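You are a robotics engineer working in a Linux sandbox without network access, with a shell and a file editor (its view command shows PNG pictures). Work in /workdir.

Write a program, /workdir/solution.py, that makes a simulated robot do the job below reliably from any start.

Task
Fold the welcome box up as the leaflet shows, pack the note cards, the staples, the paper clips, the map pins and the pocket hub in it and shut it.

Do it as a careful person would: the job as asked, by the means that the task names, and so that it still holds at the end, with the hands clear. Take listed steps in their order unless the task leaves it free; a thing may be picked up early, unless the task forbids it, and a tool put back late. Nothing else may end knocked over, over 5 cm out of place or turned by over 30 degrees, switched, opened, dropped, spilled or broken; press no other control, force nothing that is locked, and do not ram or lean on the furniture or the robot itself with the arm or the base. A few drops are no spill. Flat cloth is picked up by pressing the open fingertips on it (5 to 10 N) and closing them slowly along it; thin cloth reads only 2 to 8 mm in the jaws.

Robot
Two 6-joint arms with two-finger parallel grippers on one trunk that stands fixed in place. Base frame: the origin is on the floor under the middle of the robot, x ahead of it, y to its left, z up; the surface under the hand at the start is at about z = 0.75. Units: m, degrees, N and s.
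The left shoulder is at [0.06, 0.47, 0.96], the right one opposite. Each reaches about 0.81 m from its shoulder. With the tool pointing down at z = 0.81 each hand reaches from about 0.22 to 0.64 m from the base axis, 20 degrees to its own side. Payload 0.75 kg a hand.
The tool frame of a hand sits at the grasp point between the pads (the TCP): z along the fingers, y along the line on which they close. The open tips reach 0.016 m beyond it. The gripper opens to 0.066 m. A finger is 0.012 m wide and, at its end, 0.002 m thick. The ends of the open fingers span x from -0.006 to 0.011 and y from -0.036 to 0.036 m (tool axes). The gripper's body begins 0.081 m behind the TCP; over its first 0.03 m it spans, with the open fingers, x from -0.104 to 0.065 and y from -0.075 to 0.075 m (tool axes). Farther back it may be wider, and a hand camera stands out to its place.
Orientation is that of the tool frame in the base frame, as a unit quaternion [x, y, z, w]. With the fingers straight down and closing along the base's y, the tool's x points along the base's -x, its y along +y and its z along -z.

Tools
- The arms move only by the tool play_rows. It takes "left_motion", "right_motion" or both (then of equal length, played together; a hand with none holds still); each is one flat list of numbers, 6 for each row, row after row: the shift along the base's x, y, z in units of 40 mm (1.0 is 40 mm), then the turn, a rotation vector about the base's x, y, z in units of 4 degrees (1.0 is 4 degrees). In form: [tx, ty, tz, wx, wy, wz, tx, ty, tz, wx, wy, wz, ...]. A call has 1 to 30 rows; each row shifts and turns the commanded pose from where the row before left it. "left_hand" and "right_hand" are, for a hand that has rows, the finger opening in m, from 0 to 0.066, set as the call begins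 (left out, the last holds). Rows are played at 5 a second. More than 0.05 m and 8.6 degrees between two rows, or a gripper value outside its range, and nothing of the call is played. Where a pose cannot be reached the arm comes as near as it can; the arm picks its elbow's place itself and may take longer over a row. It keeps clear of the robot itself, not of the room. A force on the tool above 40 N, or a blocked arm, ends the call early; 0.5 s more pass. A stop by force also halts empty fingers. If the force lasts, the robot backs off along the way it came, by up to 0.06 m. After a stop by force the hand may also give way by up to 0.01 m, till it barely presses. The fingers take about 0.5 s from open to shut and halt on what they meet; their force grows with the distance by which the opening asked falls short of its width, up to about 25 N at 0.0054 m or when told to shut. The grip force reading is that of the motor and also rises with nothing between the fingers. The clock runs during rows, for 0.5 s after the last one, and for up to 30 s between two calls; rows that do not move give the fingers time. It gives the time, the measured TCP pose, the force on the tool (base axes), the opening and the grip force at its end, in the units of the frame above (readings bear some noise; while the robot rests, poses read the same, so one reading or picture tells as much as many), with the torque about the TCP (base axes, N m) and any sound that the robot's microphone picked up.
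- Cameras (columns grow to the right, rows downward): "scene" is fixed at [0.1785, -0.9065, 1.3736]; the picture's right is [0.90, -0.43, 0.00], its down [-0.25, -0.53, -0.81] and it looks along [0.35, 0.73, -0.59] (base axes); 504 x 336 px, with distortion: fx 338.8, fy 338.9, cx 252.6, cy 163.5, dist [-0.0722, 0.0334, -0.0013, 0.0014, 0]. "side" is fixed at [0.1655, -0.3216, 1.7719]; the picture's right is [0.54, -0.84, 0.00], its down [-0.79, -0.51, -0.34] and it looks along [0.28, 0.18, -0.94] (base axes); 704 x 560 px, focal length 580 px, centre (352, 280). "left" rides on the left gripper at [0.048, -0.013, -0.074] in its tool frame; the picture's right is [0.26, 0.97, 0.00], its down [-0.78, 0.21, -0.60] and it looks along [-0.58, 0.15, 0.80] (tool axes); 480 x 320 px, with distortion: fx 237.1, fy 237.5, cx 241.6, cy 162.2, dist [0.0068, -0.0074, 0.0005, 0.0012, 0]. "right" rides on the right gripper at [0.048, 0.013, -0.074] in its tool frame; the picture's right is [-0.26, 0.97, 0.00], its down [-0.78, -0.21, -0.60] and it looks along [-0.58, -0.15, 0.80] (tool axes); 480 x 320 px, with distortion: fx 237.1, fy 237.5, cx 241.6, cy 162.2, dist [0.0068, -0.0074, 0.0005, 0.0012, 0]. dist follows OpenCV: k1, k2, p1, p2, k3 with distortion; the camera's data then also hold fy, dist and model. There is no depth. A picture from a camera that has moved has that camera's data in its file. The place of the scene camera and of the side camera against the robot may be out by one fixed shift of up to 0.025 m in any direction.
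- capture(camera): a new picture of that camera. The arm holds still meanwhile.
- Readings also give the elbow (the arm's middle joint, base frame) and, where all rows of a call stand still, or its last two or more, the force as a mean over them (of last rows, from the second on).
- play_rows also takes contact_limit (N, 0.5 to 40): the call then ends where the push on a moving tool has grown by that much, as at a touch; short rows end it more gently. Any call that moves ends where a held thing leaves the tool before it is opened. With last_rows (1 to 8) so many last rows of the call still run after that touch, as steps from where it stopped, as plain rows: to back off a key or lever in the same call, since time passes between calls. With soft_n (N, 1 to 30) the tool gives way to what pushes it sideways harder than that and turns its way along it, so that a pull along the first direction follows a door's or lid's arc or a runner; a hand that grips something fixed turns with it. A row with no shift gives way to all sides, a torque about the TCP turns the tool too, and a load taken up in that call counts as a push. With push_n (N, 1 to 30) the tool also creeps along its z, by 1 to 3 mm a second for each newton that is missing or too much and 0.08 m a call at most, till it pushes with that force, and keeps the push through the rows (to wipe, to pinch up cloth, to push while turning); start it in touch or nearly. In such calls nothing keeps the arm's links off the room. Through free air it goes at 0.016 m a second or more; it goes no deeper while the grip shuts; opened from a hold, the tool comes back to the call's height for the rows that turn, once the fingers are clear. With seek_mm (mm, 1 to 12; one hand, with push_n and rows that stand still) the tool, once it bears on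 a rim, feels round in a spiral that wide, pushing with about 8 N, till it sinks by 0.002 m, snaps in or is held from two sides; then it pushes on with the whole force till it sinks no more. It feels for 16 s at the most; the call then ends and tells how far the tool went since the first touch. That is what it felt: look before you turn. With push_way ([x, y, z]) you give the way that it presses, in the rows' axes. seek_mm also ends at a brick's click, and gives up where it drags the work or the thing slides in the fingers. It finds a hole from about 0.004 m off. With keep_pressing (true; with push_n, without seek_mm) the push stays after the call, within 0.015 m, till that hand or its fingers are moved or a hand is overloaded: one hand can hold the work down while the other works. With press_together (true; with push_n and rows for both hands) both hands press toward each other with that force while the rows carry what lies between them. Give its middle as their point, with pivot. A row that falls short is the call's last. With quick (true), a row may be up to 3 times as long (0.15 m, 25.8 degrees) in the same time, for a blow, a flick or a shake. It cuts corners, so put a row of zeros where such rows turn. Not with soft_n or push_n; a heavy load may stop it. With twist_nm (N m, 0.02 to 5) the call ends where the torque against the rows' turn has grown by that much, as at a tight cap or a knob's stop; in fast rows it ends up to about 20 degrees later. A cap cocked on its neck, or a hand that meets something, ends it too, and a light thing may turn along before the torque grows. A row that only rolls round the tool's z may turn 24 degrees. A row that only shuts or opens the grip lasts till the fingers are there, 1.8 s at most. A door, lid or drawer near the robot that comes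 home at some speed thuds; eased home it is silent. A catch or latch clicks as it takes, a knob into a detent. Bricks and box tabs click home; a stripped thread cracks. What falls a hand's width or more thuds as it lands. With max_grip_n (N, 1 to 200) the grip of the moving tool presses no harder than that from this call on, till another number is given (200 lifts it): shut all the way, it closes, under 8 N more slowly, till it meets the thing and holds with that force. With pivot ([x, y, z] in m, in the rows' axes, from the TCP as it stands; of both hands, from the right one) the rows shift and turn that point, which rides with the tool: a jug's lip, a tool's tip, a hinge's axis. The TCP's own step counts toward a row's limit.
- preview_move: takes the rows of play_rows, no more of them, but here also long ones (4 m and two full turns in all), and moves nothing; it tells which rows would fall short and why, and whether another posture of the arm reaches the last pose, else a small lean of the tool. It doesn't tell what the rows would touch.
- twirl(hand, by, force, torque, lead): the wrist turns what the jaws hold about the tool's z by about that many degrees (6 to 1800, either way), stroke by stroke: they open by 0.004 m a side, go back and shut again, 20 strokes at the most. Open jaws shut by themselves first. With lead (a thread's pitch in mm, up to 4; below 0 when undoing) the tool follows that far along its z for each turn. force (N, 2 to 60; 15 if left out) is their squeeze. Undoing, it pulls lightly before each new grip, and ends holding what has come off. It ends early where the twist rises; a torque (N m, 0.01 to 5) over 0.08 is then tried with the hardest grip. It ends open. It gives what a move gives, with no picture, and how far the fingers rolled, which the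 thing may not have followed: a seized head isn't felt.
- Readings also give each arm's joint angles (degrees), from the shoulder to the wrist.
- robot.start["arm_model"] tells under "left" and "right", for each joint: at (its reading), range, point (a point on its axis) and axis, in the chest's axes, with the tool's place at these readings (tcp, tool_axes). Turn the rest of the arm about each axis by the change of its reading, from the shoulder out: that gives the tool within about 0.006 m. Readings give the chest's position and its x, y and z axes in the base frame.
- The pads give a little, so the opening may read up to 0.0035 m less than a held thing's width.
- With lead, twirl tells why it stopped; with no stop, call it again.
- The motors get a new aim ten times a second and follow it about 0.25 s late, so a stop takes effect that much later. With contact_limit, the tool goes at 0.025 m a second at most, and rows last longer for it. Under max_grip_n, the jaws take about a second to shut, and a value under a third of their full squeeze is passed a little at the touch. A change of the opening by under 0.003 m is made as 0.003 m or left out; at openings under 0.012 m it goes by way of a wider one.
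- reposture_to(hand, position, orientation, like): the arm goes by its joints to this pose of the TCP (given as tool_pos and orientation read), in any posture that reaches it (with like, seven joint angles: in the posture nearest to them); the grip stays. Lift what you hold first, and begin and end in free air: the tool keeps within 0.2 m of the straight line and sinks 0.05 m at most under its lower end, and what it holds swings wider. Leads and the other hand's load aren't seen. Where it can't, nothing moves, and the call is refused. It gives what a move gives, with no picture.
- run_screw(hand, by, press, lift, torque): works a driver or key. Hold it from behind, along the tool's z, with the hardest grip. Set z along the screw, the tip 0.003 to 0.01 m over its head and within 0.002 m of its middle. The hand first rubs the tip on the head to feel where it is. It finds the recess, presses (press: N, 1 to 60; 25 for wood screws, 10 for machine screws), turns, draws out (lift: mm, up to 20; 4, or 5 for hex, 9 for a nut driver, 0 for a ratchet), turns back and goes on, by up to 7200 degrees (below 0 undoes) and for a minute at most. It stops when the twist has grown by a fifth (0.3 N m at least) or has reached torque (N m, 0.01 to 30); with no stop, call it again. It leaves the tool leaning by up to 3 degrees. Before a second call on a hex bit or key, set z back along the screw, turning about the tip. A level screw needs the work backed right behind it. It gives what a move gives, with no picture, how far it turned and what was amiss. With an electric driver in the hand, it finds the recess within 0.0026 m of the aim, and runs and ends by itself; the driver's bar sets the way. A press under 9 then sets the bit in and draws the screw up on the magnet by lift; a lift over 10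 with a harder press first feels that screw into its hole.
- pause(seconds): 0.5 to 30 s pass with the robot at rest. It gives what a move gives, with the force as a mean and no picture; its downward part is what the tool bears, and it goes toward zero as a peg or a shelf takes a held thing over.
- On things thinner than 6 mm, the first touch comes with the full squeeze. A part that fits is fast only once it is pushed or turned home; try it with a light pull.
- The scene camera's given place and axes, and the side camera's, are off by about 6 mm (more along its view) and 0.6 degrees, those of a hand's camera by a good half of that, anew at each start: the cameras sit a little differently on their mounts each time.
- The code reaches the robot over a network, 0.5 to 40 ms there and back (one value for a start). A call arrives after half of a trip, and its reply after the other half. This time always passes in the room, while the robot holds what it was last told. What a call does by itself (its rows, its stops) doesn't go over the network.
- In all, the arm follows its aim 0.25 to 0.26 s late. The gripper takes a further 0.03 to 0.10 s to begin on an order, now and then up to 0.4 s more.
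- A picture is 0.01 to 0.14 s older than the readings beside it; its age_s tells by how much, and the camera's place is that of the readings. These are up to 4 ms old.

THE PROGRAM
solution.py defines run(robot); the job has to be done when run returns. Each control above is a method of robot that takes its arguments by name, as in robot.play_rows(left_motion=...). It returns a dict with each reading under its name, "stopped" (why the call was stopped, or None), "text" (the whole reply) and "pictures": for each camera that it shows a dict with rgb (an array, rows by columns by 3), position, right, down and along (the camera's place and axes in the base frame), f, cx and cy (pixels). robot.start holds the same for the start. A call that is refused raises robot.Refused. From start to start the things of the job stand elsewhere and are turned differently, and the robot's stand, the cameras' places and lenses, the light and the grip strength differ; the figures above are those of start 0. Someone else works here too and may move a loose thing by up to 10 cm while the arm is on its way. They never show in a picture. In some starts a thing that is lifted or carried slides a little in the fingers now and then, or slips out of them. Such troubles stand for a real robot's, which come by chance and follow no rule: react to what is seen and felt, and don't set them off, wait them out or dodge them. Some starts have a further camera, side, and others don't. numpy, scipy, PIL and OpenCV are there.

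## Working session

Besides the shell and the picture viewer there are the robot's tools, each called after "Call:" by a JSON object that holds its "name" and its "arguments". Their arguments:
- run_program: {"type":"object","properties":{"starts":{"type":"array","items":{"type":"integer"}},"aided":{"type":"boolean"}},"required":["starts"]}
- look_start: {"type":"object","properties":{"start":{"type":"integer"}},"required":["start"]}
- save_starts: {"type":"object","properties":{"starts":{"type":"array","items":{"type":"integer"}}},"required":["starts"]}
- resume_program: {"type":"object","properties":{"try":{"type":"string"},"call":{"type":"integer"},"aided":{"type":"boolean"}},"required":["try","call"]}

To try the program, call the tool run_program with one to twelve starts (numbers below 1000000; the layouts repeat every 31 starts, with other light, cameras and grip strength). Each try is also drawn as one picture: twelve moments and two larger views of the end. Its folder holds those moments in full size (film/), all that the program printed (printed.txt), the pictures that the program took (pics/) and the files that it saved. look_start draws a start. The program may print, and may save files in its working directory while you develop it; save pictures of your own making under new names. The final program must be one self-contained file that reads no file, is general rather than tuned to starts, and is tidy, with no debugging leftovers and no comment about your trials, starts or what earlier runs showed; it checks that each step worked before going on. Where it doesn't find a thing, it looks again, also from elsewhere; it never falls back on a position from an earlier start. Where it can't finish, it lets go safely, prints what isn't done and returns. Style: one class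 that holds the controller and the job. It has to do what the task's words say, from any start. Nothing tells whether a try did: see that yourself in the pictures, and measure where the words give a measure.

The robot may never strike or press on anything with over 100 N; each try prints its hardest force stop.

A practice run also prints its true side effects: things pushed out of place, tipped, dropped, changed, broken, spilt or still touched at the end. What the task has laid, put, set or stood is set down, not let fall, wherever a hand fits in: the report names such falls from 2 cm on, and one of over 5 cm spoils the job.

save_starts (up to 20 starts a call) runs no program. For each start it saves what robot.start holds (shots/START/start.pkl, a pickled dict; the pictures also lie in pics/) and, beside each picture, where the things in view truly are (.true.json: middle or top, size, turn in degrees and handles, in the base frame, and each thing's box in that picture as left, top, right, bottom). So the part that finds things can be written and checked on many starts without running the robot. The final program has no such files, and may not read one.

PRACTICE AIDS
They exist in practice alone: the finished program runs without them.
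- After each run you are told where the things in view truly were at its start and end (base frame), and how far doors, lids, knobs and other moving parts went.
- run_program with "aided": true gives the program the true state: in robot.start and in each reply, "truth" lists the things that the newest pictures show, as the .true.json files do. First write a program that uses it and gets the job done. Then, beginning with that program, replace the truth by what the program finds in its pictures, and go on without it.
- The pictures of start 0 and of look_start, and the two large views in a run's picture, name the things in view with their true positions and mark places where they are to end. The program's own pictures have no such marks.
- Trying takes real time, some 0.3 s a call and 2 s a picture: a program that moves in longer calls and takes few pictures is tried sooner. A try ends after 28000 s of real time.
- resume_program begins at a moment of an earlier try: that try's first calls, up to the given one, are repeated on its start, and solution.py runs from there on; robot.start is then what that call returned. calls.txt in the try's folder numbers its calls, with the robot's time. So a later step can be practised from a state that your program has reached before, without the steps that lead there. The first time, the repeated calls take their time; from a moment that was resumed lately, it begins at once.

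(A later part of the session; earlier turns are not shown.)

```bash
cd /workdir && cat p/4job.py p/5front.py p/8run.py
```

```text
    # ------------------------------------------------------------------ moving and holding the box

    def crease(self, name, along=0.0, turned=False):
        """The frame on a panel's crease, fixed to its parent or turned with it: x outward, z toward the box's inside."""
        panel = PANELS[name]
        return panel_frames(self.place, self.angle)[name if turned else panel.parent] @ panel.crease @ pose((0, along, 0))

    def arrange(self, plan):
        """Slides the box to the nearest place where the plan finds a good way, and gives that way."""
        for slack in (0, 8, 16, 24):
            place, way = self.search_places(plan, slack, 1.8) or self.search_places(plan, slack, 0.7) or (None, None)
            if place is self.place:
                self.make_room(way.hand, way.path)
                return way
            if place is None:
                break
            self.shift_box(place)
        raise Trouble("there is no place where the hands get at the box")

    def search_places(self, plan, slack, stride):
        """Tries the places that the box can be slid to, nearest first, skipping those within a stride of a bad one."""
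        here, rim = self.place, on_panels(pose(), self.angle, EDGES.panel[::3], EDGES.middle[::3])

        def room(place):
            return min(self.furniture_room(apply(place, rim), TABLE + 0.02) - 0.01,
                       self.table_room(apply(place, [(0, -0.08, 0), (0, 0.08, 0)])).min() - 0.045)

        moves = np.array(list(product(np.arange(-16, 17) * 0.015, np.arange(-13, 14) * 0.03, rad(range(-176, 177, 8)) if self.handles() else [0])))
        moves = moves[np.argsort(norm(moves * SHIFT_COST, axis=1))]
        least, skip, found, best = min(0, room(here)), np.zeros(len(moves), bool), None, 2 * POOR
        for i, (x, y, turn) in enumerate(moves):
            cost = 3 + norm(moves[i] * SHIFT_COST) if i else 0
            if GOOD - slack - cost <= best:
                break
            place = pose((x, y, 0)) @ here @ pose(R=rot_z(turn)) if i else here
            if skip[i] or room(place) < least or any(room(blend(here, place, s)) < least - 0.003 for s in np.linspace(0.1, 0.9, 7)):
                continue
            cost += 300 * max(0, -room(place)) * (i > 0)
            self.place, self.bar = place, max(POOR, best + cost - 4)
            way = plan()
            self.place, self.bar = here, POOR
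            if not way or (i and not self.shift_way(place)):
                skip |= norm((moves - moves[i]) * SHIFT_COST, axis=1) < stride
            elif (score := min(way.score + slack * (i == 0), GOOD - slack) - cost) > best:
                found, best = (place, way), score
            else:
                skip |= norm((moves - moves[i]) * SHIFT_COST, axis=1) < 0.6 * stride
        return found

    def handles(self):
        return [name for name in ("left side", "right side") if self.angle[name] > 75]

    def shift_way(self, goal):
        """To take a standing side near its top, or else to press on the floor, and to slide the box to a place."""
        if self.handles():
            grips = [tip_at(self.crease(name, 0, True), (0.022, 0, 0), axes((-1, lean, 0), (0, 0, side)))
                     for name, side, lean in product(self.handles(), (1, -1), (0, -0.5, 0.5))]
            ways = [Rec(hand=hand, grip=grip, cost=20 + 20 * grip[2, 2]) for hand, grip in product(SHOULDER, grips)]
        else:
            ways = [Rec(hand=hand, grip=leaning(hand, apply(self.place, (0, 0.01, BOARD + 0.0001 * tilt)), tilt), cost=0.1 * tilt)
                    for hand, tilt in product(SHOULDER, (0, 20, 35))]
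        return self.best(ways, lambda way, s: blend(self.place, goal, s) @ inverse(self.place) @ way.grip, np.linspace([0], 1, 9), 0.03)

    def shift_box(self, goal):
        way = self.shift_way(goal)
        hand = way.hand
        self.park(OTHER[hand])
        self.travel(hand, pose((0, 0, 0.04)) @ way.grip, opening=0.03 if self.handles() else WIDE, max_grip_n=200)
        self.move(hand, way.grip, speed=0.05)
        if self.handles():
            self.stay(hand, opening=0)
            self.move(hand, *way.poses[1:], speed=0.07, spin=18)
            self.stay(hand, opening=0.024)
        else:
            self.press(hand, 10)
            self.move(hand, *way.poses[1:], speed=0.05, force=3.3 * unit(goal[:3, 3] - self.place[:3, 3]) - (0, 0, 10))
            self.stay(hand, 2, force=(0, 0, -10))
        self.place = goal
        self.let_go(hand, 0.045)
        self.look(hand)

    def holds_at(self, points):
        """The ways in which a hand could hold the box down at one of these points of it."""
        return [Rec(hand=hand, down=leaning(hand, point + (0, 0, 0.008 * np.sin(rad(tilt))), tilt, 0, swing), cost=0.05 * tilt + 0.4 * i)
                for hand, (i, point), tilt, swing in product(SHOULDER, enumerate(apply(self.place, points)), (10, 28, 38, 46, 54), (0, -30, 30, -60, 60))]

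    @staticmethod
    def over(hold, height):
        return pose((0, 0, height)) @ hold.down

    def hold_down(self, hold, newtons):
        self.travel(hold.hand, self.over(hold, 0.02), opening=0.02, max_grip_n=200)
        self.move(hold.hand, hold.down, speed=0.04)
        self.press(hold.hand, newtons)

    def let_go(self, hand, height=0.08):
        """Takes the load off the fingertips without dragging them, and lifts them."""
        start = self.aim(hand)
        inward = unit((SHOULDER[hand] - start[:3, 3]) * (1, 1, 0))
        for lift in ((0, 0, height), (0, 0, height) + 0.3 * height * inward, (0, 0, 0.025), (0, 0, 0.012)):
            poses = [pose((0, 0, z)) @ start for z in (0.0005, 0.001, 0.0015, 0.002, 0.003, 0.006, 0.012) if self.arm[hand].force.any()]
            if joint_path(hand, in_rows(start, poses + [pose(lift) @ start], 0.1, 30), self.arm[hand].q):
                break
        self.move(hand, *poses, pose(lift) @ start, force=(0, 0, 0))

    # ------------------------------------------------------------------ folding

    def stance(self, way, pin, opening, tilt, z=0.0):
        """One fingertip on the card beside a crease, the other out over the panel, tilted toward the first."""
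        z += BOARD / 2 + 0.0015 * np.sin(rad(tilt))
        R, tip = axes((0, 0, -1), (way.side, 0, 0)), (0, -way.side * opening / 2, TIP)
        T = tip_at(way.frame, (-pin, 0, z), rot_y(-rad(tilt)) @ R, tip)
        for _ in range(3 if way.planar and tilt > 0 else 0):
            out = way.frame[:3, :3].T @ (T[:3, 3] - SHOULDER[way.hand])
            lean = np.arctan(out[1] / out[0] * np.sin(rad(tilt)))
            T = tip_at(way.frame, (-pin, 0, z + 0.0055 * abs(np.sin(lean))), rot_y(-rad(tilt)) @ rot_x(lean) @ R, tip)
        return T

    def pinch_way(self, name):
        frame, ways = self.crease(name), []
        for hand, side, planar in product(SHOULDER, (1, -1), (False, True)):
            out = frame[:3, :3].T @ (frame[:3, 3] - SHOULDER[hand])
            if not planar or abs(out[1]) < 0.4 * out[0]:
                ways.append(Rec(hand=hand, frame=frame, side=side, planar=planar, cost=2 * planar))
        steps = [(0.015, WIDE, 0, 0.06), (0.015, WIDE, -3), (0.019, 0.055, 25), (0.019, 0.055, 50), (0.036, 0.025, 50), (0.052, 0.025, 42)]
        return self.best(ways, self.stance, steps, 0.05)

    def fold(self, name, least, goal):
        """Rolls a panel over, stroke by stroke, till it stays at the least angle or beyond."""
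        length = apply(inverse(PANELS[name].crease), np.c_[PANELS[name].outline, PANELS[name].outline[:, 0]])[:, 0].max()
        hold = goal / self.keep
        for _ in range(9):
            angle = self.angle[name]
            if angle >= least:
                return
            way = self.arrange(lambda: self.pinch_way(name))
            self.stroke(way, max(0, angle), length + 0.047 * (name == "wall top"), hold)
            self.angle[name] = min(goal, angle + 29)
            self.look(way.hand, name)
            self.p(name, f"hold {hold:.0f} set {self.angle[name]:.1f} score {way.score:.0f}")
            if angle > 0.8 * goal:
                hold = min(170, hold + (goal - self.angle[name]) / self.keep)
        raise Trouble(f"the {name} doesn't stay up")

    def stroke(self, way, angle, length, goal):
        """One finger pins the card inside the crease; the other takes the panel by its edge and rolls it over."""
        hand, slides, reach = way.hand, angle > 52, length * np.cos(rad(angle))
        pin = min(1.1 * length, WIDE - reach - 0.009) if slides else min(0.019, WIDE - reach - 0.0045)
        span = min(WIDE, pin + max(0, reach) + 0.009)
        most = deg(np.arcsin(min(0.766, 0.73 * length / pin)))
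        lean = -deg((BOARD + 0.0007) / span) if angle < 12 else 0

        def stance(opening, tilt, z=0.0):
            return self.stance(way, pin, opening, tilt, z)

        self.travel(hand, stance(span, lean, 0.012 + length * np.sin(rad(angle))), 0.8, opening=span, max_grip_n=200)
        self.move(hand, stance(span, lean, 0.004), speed=0.06)
        self.move(hand, stance(span, lean), speed=0.02)
        self.press(hand, 22)
        asked = least = jaw_gap(length, pin, goal, most) - 0.001
        if not slides:
            asked = max(least, jaw_gap(length, pin, angle, 0) - 0.02)
            self.move(hand, stance(jaw_gap(length, pin, angle, 0), lean), speed=0.007, opening=asked, max_grip_n=10)
        self.note(hand, f"closed pin {pin:.3f}")
        for tilts in np.array_split(np.linspace(0, most, 21), 4):
            span, grip = self.opening(hand), {}
            if slides:
                asked = max(least, jaw_gap(length, pin, np.interp(tilts[-1], (0, most), (angle + 12, goal)), tilts[-1]) - 0.0025)
                grip = dict(opening=asked, max_grip_n=18 if tilts[-1] < most else 200)
            spans = np.linspace(span, asked + 0.002 if slides else span - 0.002, len(tilts))
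            self.move(hand, *map(stance, spans, tilts), force=(0, 0, -21) - way.frame[:3, 0] * tilts[-1] / 20, **grip)
            self.note(hand, f"tilt {tilts[-1]:.0f} asked {asked:.3f}")
        self.wait(7)
        span = min(WIDE, self.opening(hand) + 0.008)
        self.move(hand, *[stance(span, most)] * 3, opening=span, max_grip_n=200, force=(0, 0, -8))
        self.move(hand, *[stance(WIDE, t) for t in np.linspace(most, 0, 9)[1:]], opening=WIDE, spin=40)
        self.let_go(hand, 0.055)

    @staticmethod
    def turned(way, angle, lift=0.0):
        """A grip on a panel that stands at this angle."""
        return pose((0, 0, lift)) @ way.frame @ pose(R=rot_y(-rad(angle))) @ way.grip

    def ear_way(self, name, goal):
        """To take an ear from above and turn it, while the other hand holds the flat end of the box down."""
        frame = self.crease(name)
        up, x = np.sign(frame[2, 1]), np.sign(PANELS[name].crease[0, 3])
        ways = [Rec(hand=hand, frame=frame, cost=0.2 * lean,
                    grip=tip_at(pose(), (0.038 + 0.0006 * lean, up * 0.002, 0), axes((np.tan(rad(lean)), -up, 0), (0, 0, side))))
                for hand, side, lean in product(SHOULDER, (1, -1), (0, 20) if "front" in name else (0,))]
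        points = [(-0.08 * x, -0.165, BOARD), (0, -0.165, BOARD), (0.08 * x, -0.165, BOARD), (-0.06 * x, 0.2, BOARD), (-0.06 * x, 0.26, BOARD)]
        return self.best(ways, self.turned, np.linspace([self.angle[name]], goal, 8), 0, self.holds_at(points))

    def fold_ear(self, name, low, high):
        """Turns an ear past its place, or back from it, till it rests between these angles."""
        goal, over = (low + high) / 2, 0
        for _ in range(5):
            angle = self.angle[name]
            if low <= angle <= high:
                return
            turn = min(168, (goal + over) / self.keep) if angle < low else goal - 15
            way = self.arrange(lambda: self.ear_way(name, turn))
            hand = way.hand
            self.hold_down(way.hold, 14)
            self.travel(hand, self.turned(way, angle, 0.035), 0.83, opening=0.022, max_grip_n=200)
            self.move(hand, self.turned(way, angle), speed=0.06)
            self.stay(hand, opening=0)
            self.move(hand, *[self.turned(way, a, 0.002) for a in np.linspace(angle, turn, 22)], spin=41)
            self.wait(8)
            self.note(hand, "turned")
            self.move(hand, *[self.turned(way, a, 0.002) for a in np.linspace(turn, goal, 9)[1:]], spin=41)
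            self.stay(hand, opening=0.018)
            self.move(hand, self.turned(way, goal, 0.04))
            self.let_go(way.hold.hand)
            self.angle[name] = goal
            self.look(hand, name)
            self.p(name, f"turn {turn:.0f} set {self.angle[name]:.1f} score {way.score:.0f}")
            over += np.clip(goal - self.angle[name], 0, 6)
        raise Trouble(f"the {name} doesn't stay turned in")

    def fold_pair(self, panel, least, goal):
        for name in sorted(("left " + panel, "right " + panel), key=lambda name: -getattr(self.pinch_way(name), "score", -99)):
            self.persist(lambda: self.fold(name, least, goal), name)

    def turn_ears(self):
        for end, low, high in (("back ear", 87, 96), ("front ear", 84, 90)):
            for name in ("left " + end, "right " + end):
                self.look(nearer_hand(self.place), name)
                self.persist(lambda: self.fold_ear(name, low, high), name)

    # ------------------------------------------------------------------ the front wall

    @staticmethod
    def straddle(way, x, z, tilt, opening):
        """The outer fingertip at this place against a crease, the tool tilted away from the box."""
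        R = rot_y(rad(tilt)) @ axes((0, 0, -1), (way.side, 0, 0)) @ rot_y(rad(way.lean * np.interp(tilt, (0, 50), (1, way.stays))))
        return tip_at(way.frame, (x, 0, z), R, (0, way.side * opening / 2, TIP))

    def straddle_way(self, name, steps, leans, moves):
        ways = [Rec(hand=hand, side=side, lean=lean, stays=stays, frame=frame, cost=0.08 * abs(lean) * (1 + 2 * stays))
                for frame in (self.crease(name, 0.025), self.crease(name, -0.025))
                for hand, side, lean, stays in product(SHOULDER, (1, -1), leans, (0, 0.5)) if lean or not stays]
        return self.best(ways, self.straddle, steps, steps[0][3], self.holds_at(FLOOR_HOLDS), moves)

    def raise_front(self):
        """Bends the inner wall up; then one finger goes under it and lifts it, with the front wall, on an arc."""
        self.fold("wall top", 20, 40)
        walls = rad(np.linspace(0, 80, 9))
        steps = [(0.112, 0.04, 42, 0.05), (0.106, 0.014, 42, 0.05), (0.08, 0.007, 44, 0.05)]
        for wall in walls:
            x, _, z = rot_y(-wall) @ ((0.048, 0, 0) + rot_y(-rad(self.angle["wall top"] + 14)) @ (0.031, 0, -BOARD / 2))
            steps.append((x, z, 50, 0.05))
        way = self.arrange(lambda: self.straddle_way("front wall", steps, (0, 35, -35), {"front wall": 80, "wall top": 55}))
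        hand = way.hand
        self.hold_down(way.hold, 19)
        self.travel(hand, way.poses[0], 0.86, opening=0.05, max_grip_n=200)
        self.move(hand, *way.poses[1:3], speed=0.05)
        for wall, T in zip(walls, way.poses[3:]):
            self.move(hand, T, speed=0.04, force=way.frame[:3, :3] @ rot_y(-wall - 0.26) @ (0, 0, 4))
            self.catch_up(hand)
            self.note(hand, f"raise {deg(wall):.0f}")
        self.wait(6)
        self.move(hand, self.straddle(way, 0.1, 0.055, 50, 0.05), force=(0, 0, 0))
        self.angle["front wall"] = 44.0
        self.let_go(way.hold.hand)
        self.look(hand, "front wall", "wall top")
        if self.angle["front wall"] < 30:
            raise Trouble("the front wall didn't stay up")

    def lock_front(self):
        """One finger rolls the inner wall over and down; the other holds the front wall upright against it."""
        way = self.arrange(lambda: self.straddle_way("front wall", [step[:4] for step in LOCKING], (0, 20, -20, 35, -35, 45, -45), {"front wall": 90, "wall top": 90}))
        self.p("lock", way.hand, way.side, way.lean, way.stays, round(way.score))
        hand = way.hand
        self.hold_down(way.hold, 19)
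        self.travel(hand, way.poses[0], 0.88, opening=LOCKING[0][3], max_grip_n=200)
        for T, (*_, opening, inward, down) in zip(way.poses[1:], LOCKING[1:]):
            self.move(hand, T, speed=0.03, spin=14, force=way.frame[:3, :3] @ (-inward, 0, -down), opening=opening * (opening > 0.01))
            self.catch_up(hand)
            self.note(hand, f"lock {_}")
        self.wait(4)
        self.note(hand, "squeezed")
        closed = self.opening(hand) < 0.0115
        self.stay(hand, 3, force=(0, 0, 0))
        self.stay(hand, opening=0.024 if closed else WIDE)
        self.let_go(hand, 0.06)
        self.let_go(way.hold.hand)
        self.angle.update({"front wall": 90.0, "wall top": 78.0, "inner wall": 101.0})
        self.look(way.hold.hand, "front wall")
        if not closed or self.angle["front wall"] < 80:
            raise Trouble("the front wall sprang open again")

    def press_on(self, point, newtons):
        """Presses straight down on a point of the box; gives the clicks heard."""
        def plan():
            ways = [Rec(hand=hand, down=tip_at(self.place, point, rot_y(rad(tilt)) @ axes((0, 0, -1), (side, 0, 0)), (0.0025, 0, TIP)), cost=0.2 * abs(tilt))
                    for hand, side, tilt in product(SHOULDER, (1, -1), (0, -15, 15))]
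            return self.best(ways, self.over, [[0.04], [0]], 0.02)

        way, before = self.arrange(plan), self.clicks
        self.hold_down(way, newtons)
        self.wait(3)
        self.note(way.hand, "pressed")
        self.let_go(way.hand, 0.04)
        return self.clicks - before

    def seat_front(self):
        self.p("clicks", self.press_on((0, -0.0756, 0.051), 24))
        self.angle.update({"wall top": 90.0, "inner wall": 90.0})
        self.look(nearer_hand(self.place), "front wall")

    # ------------------------------------------------------------------ the job

    def back_off(self):
        """Takes the load off both hands, opens them a little and draws them out of the work."""
        for hand in sorted(SHOULDER, key=lambda hand: -self.arm[hand].force[2]):
            if self.arm[hand].command is not None and self.aim(hand)[2, 3] < TABLE + 0.16:
                with suppress(Trouble):
                    self.stay(hand, 3, opening=self.opening(hand) + 0.012, max_grip_n=200, force=(0, 0, 0))
                with suppress(Trouble):
                    self.move(hand, self.aim(hand) @ pose((0, 0, -0.05)), speed=0.05)
                with suppress(Trouble):
                    self.let_go(hand, 0.04)

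    def persist(self, step, *names):
        """Does a step; after trouble it backs off, looks at the box and the named panels, and tries again."""
        for attempt in range(4):
            try:
                if attempt:
                    self.look(nearer_hand(self.place), *names)
                return step()
            except Trouble as trouble:
                self.p("TROUBLE", trouble)
                self.back_off()
                if attempt == 3:
                    raise

    def build_front(self):
        self.persist(self.raise_front, "front wall", "wall top")
        self.persist(self.lock_front, "front wall", "wall top", "inner wall")
        self.persist(self.seat_front)

    def build_back(self):
        self.fold_pair("lid wing", 88, 94)
        self.persist(lambda: self.fold("lid flap", 50, 58), "lid flap")
        self.persist(self.lift_lid, "back wall", "lid")
        self.persist(self.raise_back, "back wall", "lid")

    def work(self):
        steps = {"finding the blank": self.survey, "raising the sides": lambda: self.fold_pair("side", 86.5, 94),
                 "turning the ears in": self.turn_ears, "locking the front wall": self.build_front,
                 "raising the back wall": self.build_back}
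        steps |= {f"packing the {name}": partial(self.persist, partial(self.pack, name)) for name in GOODS}
        steps["shutting the lid"] = partial(self.persist, self.shut, "back wall", "lid", "lid flap")
        try:
            for what in list(steps):
                steps[what]()
                self.mark(what)
                del steps[what]
        except Trouble as trouble:
            print(f"Not done: {', '.join(steps)}; {trouble}.")
            self.p("NOT DONE", trouble)
            self.back_off()
        for hand in SHOULDER:
            with suppress(Trouble):
                self.park(hand)
```

```bash
cd /workdir && cat p/dev.py p/x.py; cat mk o oo ed.py
```

```text
import sys, pickle, copy, time, traceback
np.set_printoptions(precision=4,suppress=True,linewidth=200)
KNOWN=('taken','stopped','text','t','truth','pictures','chest position','chest axes','arm_model')
def short(k): return ''.join(w[0] for w in k.split())
class Dev(BoxPacker):
    def __init__(s,robot,state=None):
        super().__init__(robot); s.log=[]; s.truth={}; s.n=0; s.out=[]; s.states={}; s.last={}; s.gauge=np.eye(4)
        if state:
            s.__dict__.update(pickle.load(open(f'/workdir/runs/{state[0]}/states.pkl','rb'))[state[1]])
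            if state[0]<'076': s.fresh=set(s.truth); s.gauge=s.place@inverse(s.truebox())
        s.verbose=False; s.rescue=False; s.take(robot.start)
    def p(s,*a):
        if a[0] in('TROUBLE','NOT DONE'): a=(s.n,a[0],str(a[1]).split(':')[0],'/'.join(f.name for f in traceback.extract_tb(a[1].__traceback__)[1:] if f.name[0]!='<'))
        s.out.append(' '.join(str(x) for x in a)); open('live.txt','a').write(s.out[-1]+'\n')
    def mark(s,name=None):
        s.states[s.n]=copy.deepcopy({k:v for k,v in s.__dict__.items() if k not in('robot','reading','log','out','states','light') and not callable(v)})
        if name: s.p('MARK',name,s.n,'t',s.reading['t'])
    def call(s,control,**a):
        s.n+=1; r=s.take(super().call(control,**a))
        if control=='capture':
            c=a['camera']; s.log.append(dict(cam=c,tag=str(s.n),pic=r['pictures'][c],r={k:v for k,v in s.reading.items() if k not in('pictures','truth','text')},truth=dict(s.truth),fresh=s.fresh))
        return r
    def take(s,r):
        s.fresh=set()
        for t in r.get('truth') or []:
            k=t['name'].replace('welcome box ',''); s.truth[k]=t; s.fresh.add(k)
        if r.get('stopped'): s.p(s.n,'gave' if 'left the tool' in r['stopped'] else 'STOP '+r['stopped'][11:].split('(the read')[0].replace('the force on the tool passed its limit at',''))
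        for k in r:
            if k not in KNOWN and not k.startswith(('left_','right_','stopped in')) and 'allow a turn' not in k and k!='stops so far': s.p(s.n,'NOTE',k[:60],':',str(r[k])[:90])
        return r
    def cap(s,c): s.call('capture',camera=c)
    def truebox(s):
        tr=s.truth; a=[(0,0)];b=[tr['welcome box']['centre'][:2]]
        for k,p in PANELS.items():
            if p.parent=='floor' and k in s.fresh: a.append(p.crease[:2,3]);b.append(tr[k]['pivot'][:2])
        a=np.array(a)@[1,1j];b=np.array(b)@[1,1j]
        yaw=np.angle(((b-b.mean())*np.conj(a-a.mean())).sum()+0.01*np.exp(1j*rad(tr['welcome box']['yaw']))); c=b.mean()-a.mean()*np.exp(1j*yaw)
        return s.gauge@pose([c.real,c.imag,0.75],rot_z(yaw))
    def perr(s,A,B=None):
        B=s.truebox() if B is None else B
        return ' '.join(f'{v:.1f}' for v in (*(A[:2,3]-B[:2,3])*1000,deg(wrap(2*(heading(A)-heading(B))))/2))
    def shown(s,k,t):
        new=abs(s.last.get(k,0)-t['now'])>1.2
        if new: s.last[k]=t['now']
        return new
    def tr(s):
        if 'welcome box' not in s.fresh: return ''
        b=s.truth['welcome box']
        return ' '.join(map(str,['@',*b['centre'][:2],round(b['yaw'])%360,f"tilt{b['tilt']}" if b['tilt'] else '',*[short(k)+'='+str(round(t['now'])) for k,t in s.truth.items() if 'now' in t and k in s.fresh and s.shown(k,t)]]))
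    def note(s,h,tag=''):
        if not s.verbose: return
        if isinstance(s.verbose,str): s.cap(OTHER[h] if s.verbose=='other' else s.verbose)
        B=s.place[:3,:3]; s.mark()
        s.p(f'{s.n:3d}',tag,'e',*(B.T@(s.tool(h)[:3,3]-s.aim(h)[:3,3])*1000).round().astype(int),'F',*(B.T@s.reading[h+'_ft_force']).round().astype(int),'op',round(s.opening(h)*1000,1),round(s.reading[h+'_grasp_force']),s.tr())
    def track(s,view,names,reach):
        s.log[-1]['track']=dict(pose=view.pose,mask=np.packbits(np.isnan(view.shade)),names=names,reach=reach,place=s.place,angle=dict(s.angle))
        f=super().track(view,names,reach)
        if 'welcome box' in s.fresh:
            bad={k:round(f.angles[k]-s.truth[k]['now']) for k in PANELS if k in s.fresh and abs(f.angles[k]-s.truth[k]['now'])>2.5 and ('ear' not in k or k in names or s.angle[k])}
            s.p(s.n,'look',view.hand[0],'' if f.sure else 'UNSURE',f'{f.hits:.0f} {f.share:.2f} err',s.perr(f.place),*[f'{short(k)}{v:+d}' for k,v in bad.items()],s.tr())
            if s.rescue and f.sure and (any(abs(v)>8 for v in bad.values()) or norm(f.place[:2,3]-s.truebox()[:2,3])>0.008):
                s.p('RESCUE'); f.place=s.truebox(); f.angles.update({k:s.truth[k]['now'] for k in bad}); s.angle.update({k:s.truth[k]['now'] for k in bad})
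        else: s.p(s.n,'look',view.hand[0],f.sure,f'{f.hits:.0f} {f.share:.2f}',*[f'{short(k)}={f.angles[k]:.0f}' for k in names])
        return f
    def spot(s,view,name,near,reach):
        f=super().spot(view,name,near,reach); s.log[-1].setdefault('spots',[]).append((name,near,reach,view.pose))
        if name==s.now: s.p(s.n,'spot',short(name),f'{s.score:.2f}',name in s.fresh and f is not None and s.perr(f,s.item(name)),s.inbox(name))
        return f
    def item(s,k): return s.gauge@pose(s.truth[k]['centre'],rot_z(rad(s.truth[k]['yaw'])))
    def inbox(s,k):
        T=inverse(s.truebox())@s.item(k)
        return f"in {(T[:3,3]*1000).round()} {deg(heading(T))%180:.0f} t{s.truth[k]['tilt']}" if k in s.fresh and norm(T[:2,3])<.13 else ''
    def pack(s,name):
        s.now=name; s.mark(); super().pack(name)
    def look(s,*a,**k):
        v=super().look(*a,**k); s.mark(); return v
    def shift_box(s,goal):
        s.p('shift to',goal[:2,3].round(3),round(deg(heading(goal)))%360); super().shift_box(goal)
    def survey(s):
        super().survey(); cv2.imwrite('light.png',np.uint8(np.clip(np.nan_to_num(s.light),0,1.2)*200)[::-1,::-1])
        for h,a in s.arm.items(): s.p(h,deg(a.offset).round(1),(a.eye[:3,3]*1000).round(1))
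        if s.truth:
            s.fresh=set(s.truth); t=s.truth.get('goods tray')
            s.p('box err',s.perr(s.place),s.tr(),'tray err',t and s.perr(s.tray,pose(t['centre'],rot_z(rad(t['yaw'])))),'edge',s.near_limit[1][[0,-1]].round(3))
            s.gauge=s.place@inverse(s.truebox())
        s.mark('surveyed')
def run(robot):
    t0=time.time(); d=Dev(robot,STATE)
    try: job(d)
    except Exception: d.p('EXC',repr(sys.exc_info()[1]),*[f'{f.name}:{f.lineno}' for f in traceback.extract_tb(sys.exc_info()[2])[1:]])
    d.p('real',round(time.time()-t0),'cpu',round(time.process_time()),'sim',d.reading['t'],'calls',d.n)
    pickle.dump(d.log,open('log.pkl','wb')); pickle.dump(d.states,open('states.pkl','wb')); open('out.txt','w').write('\n'.join(d.out)+'\n')
STATE=('089_start31',48)
def job(d):
    d.verbose='side' if 'side' in d.robot.start['pictures'] else 'scene'
    w=d.arrange(lambda:d.pinch_way('right side')); d.p(w.score,w.planar,w.side,deg(w.path[::4]).round())
    pr=d.press
    def press(h,n): d.note(h,'down'); pr(h,n); d.note(h,'pressed'+str(deg(d.arm[h].lag).round(1)))
    d.press=press
    d.stroke(w,0,0.0475,159)
#!/bin/sh
cd /workdir; cat p/[0-9]*.py p/dev.py p/x.py > solution.py; python3 -m py_compile solution.py
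#!/usr/bin/env python3
import sys,glob,re,os
n=sys.argv[1] if len(sys.argv)>1 and sys.argv[1]!='-' else sorted(os.listdir('/workdir/runs'))[-1][:3]
for r in sorted(glob.glob(f'/workdir/runs/{n}*')):
    print('==',r[14:]); t=open(r+'/out.txt').read()
    if len(sys.argv)>2 and 'MARK '+sys.argv[2] in t: t=t[t.index('MARK '+sys.argv[2]):]
    t=re.sub(r'^(left|right) \[.*\n','',t,flags=re.M)
    t=re.sub(r'look (\w)  \d+ [01]\.\d+ err -?[01]\.\d -?[01]\.\d -?0\.\d',r'\1',t)
    t=re.sub(r'\n[a-z ]+ (?:hold|turn) (\d+) set \S+ score (\S+)',r' h\1 s\2',t)
    t=re.sub(r'@ 0(\.\d+) (-?)0(\.\d+)',r'@\1 \2\3',t)
    print(re.sub(' +',' ',t))
#!/usr/bin/env python3
"""very short digest of runs"""
import sys,glob,re,os
n=sys.argv[1] if len(sys.argv)>1 and sys.argv[1]!='-' else sorted(os.listdir('/workdir/runs'))[-1][:3]
for r in sorted(glob.glob(f'/workdir/runs/{n}*')):
    o=['==',r[14:]]; last=None; uns=0
    for l in open(r+'/out.txt'):
        w=l.split()
        if m:=re.match(r'([a-z ]+) (?:hold|turn) (\d+) set (\S+)',l):
            k=''.join(x[0] for x in m[1].split()); v=str(round(float(m[3])))
            if k==last and o[-1][-1].isdigit(): o[-1]+=','+v
            else: o.append(k+':'+v)
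            last=k
        elif m:=re.match(r'(\d+) look \w (UNSURE)? \d+ \S+ err (\S+) (\S+) (\S+)([^@]*)',l):
            if m[2]: uns+=1
            else:
                b=[x for x in m[6].split() if abs(int(re.search(r'[+-]\d+',x)[0]))>5]+[f'{m[3]},{m[4]}mm']*(abs(complex(float(m[3]),float(m[4])))>5)
                if b: o.append(f'({m[1]} '+' '.join(b)+')')
        elif w[1:2] in(['STOP'],['TROUBLE'],['NOT']) or w[0] in('EXC','lid','clicks','END','real') or 'NOTE' in l and 'click' not in l: o.append('['+' '.join(w).replace('TROUBLE the','').replace('right arm stopped','').replace('left arm stopped','').replace('/move/play','')[:130]+']')
    print(*o,'unsure',uns)
def sub(f,a,b):
    f='/workdir/p/'+f+'.py'; s=open(f).read(); assert s.count(a)==1,(f,s.count(a),a); open(f,'w').write(s.replace(a,b))
def method(f,name,new):
    """replace a def (function or method) by new text"""
    import re
    f='/workdir/p/'+f+'.py'; s=open(f).read()
    m=re.search(r'^( *)def '+name+r'\(.*\n(?:\n*\1 .*\n)*',s,re.M); assert m,name
    open(f,'w').write(s[:m.start()]+new.strip('\n')+'\n'+s[m.end():] if new else s[:m.start()]+s[m.end():].lstrip('\n'))
```

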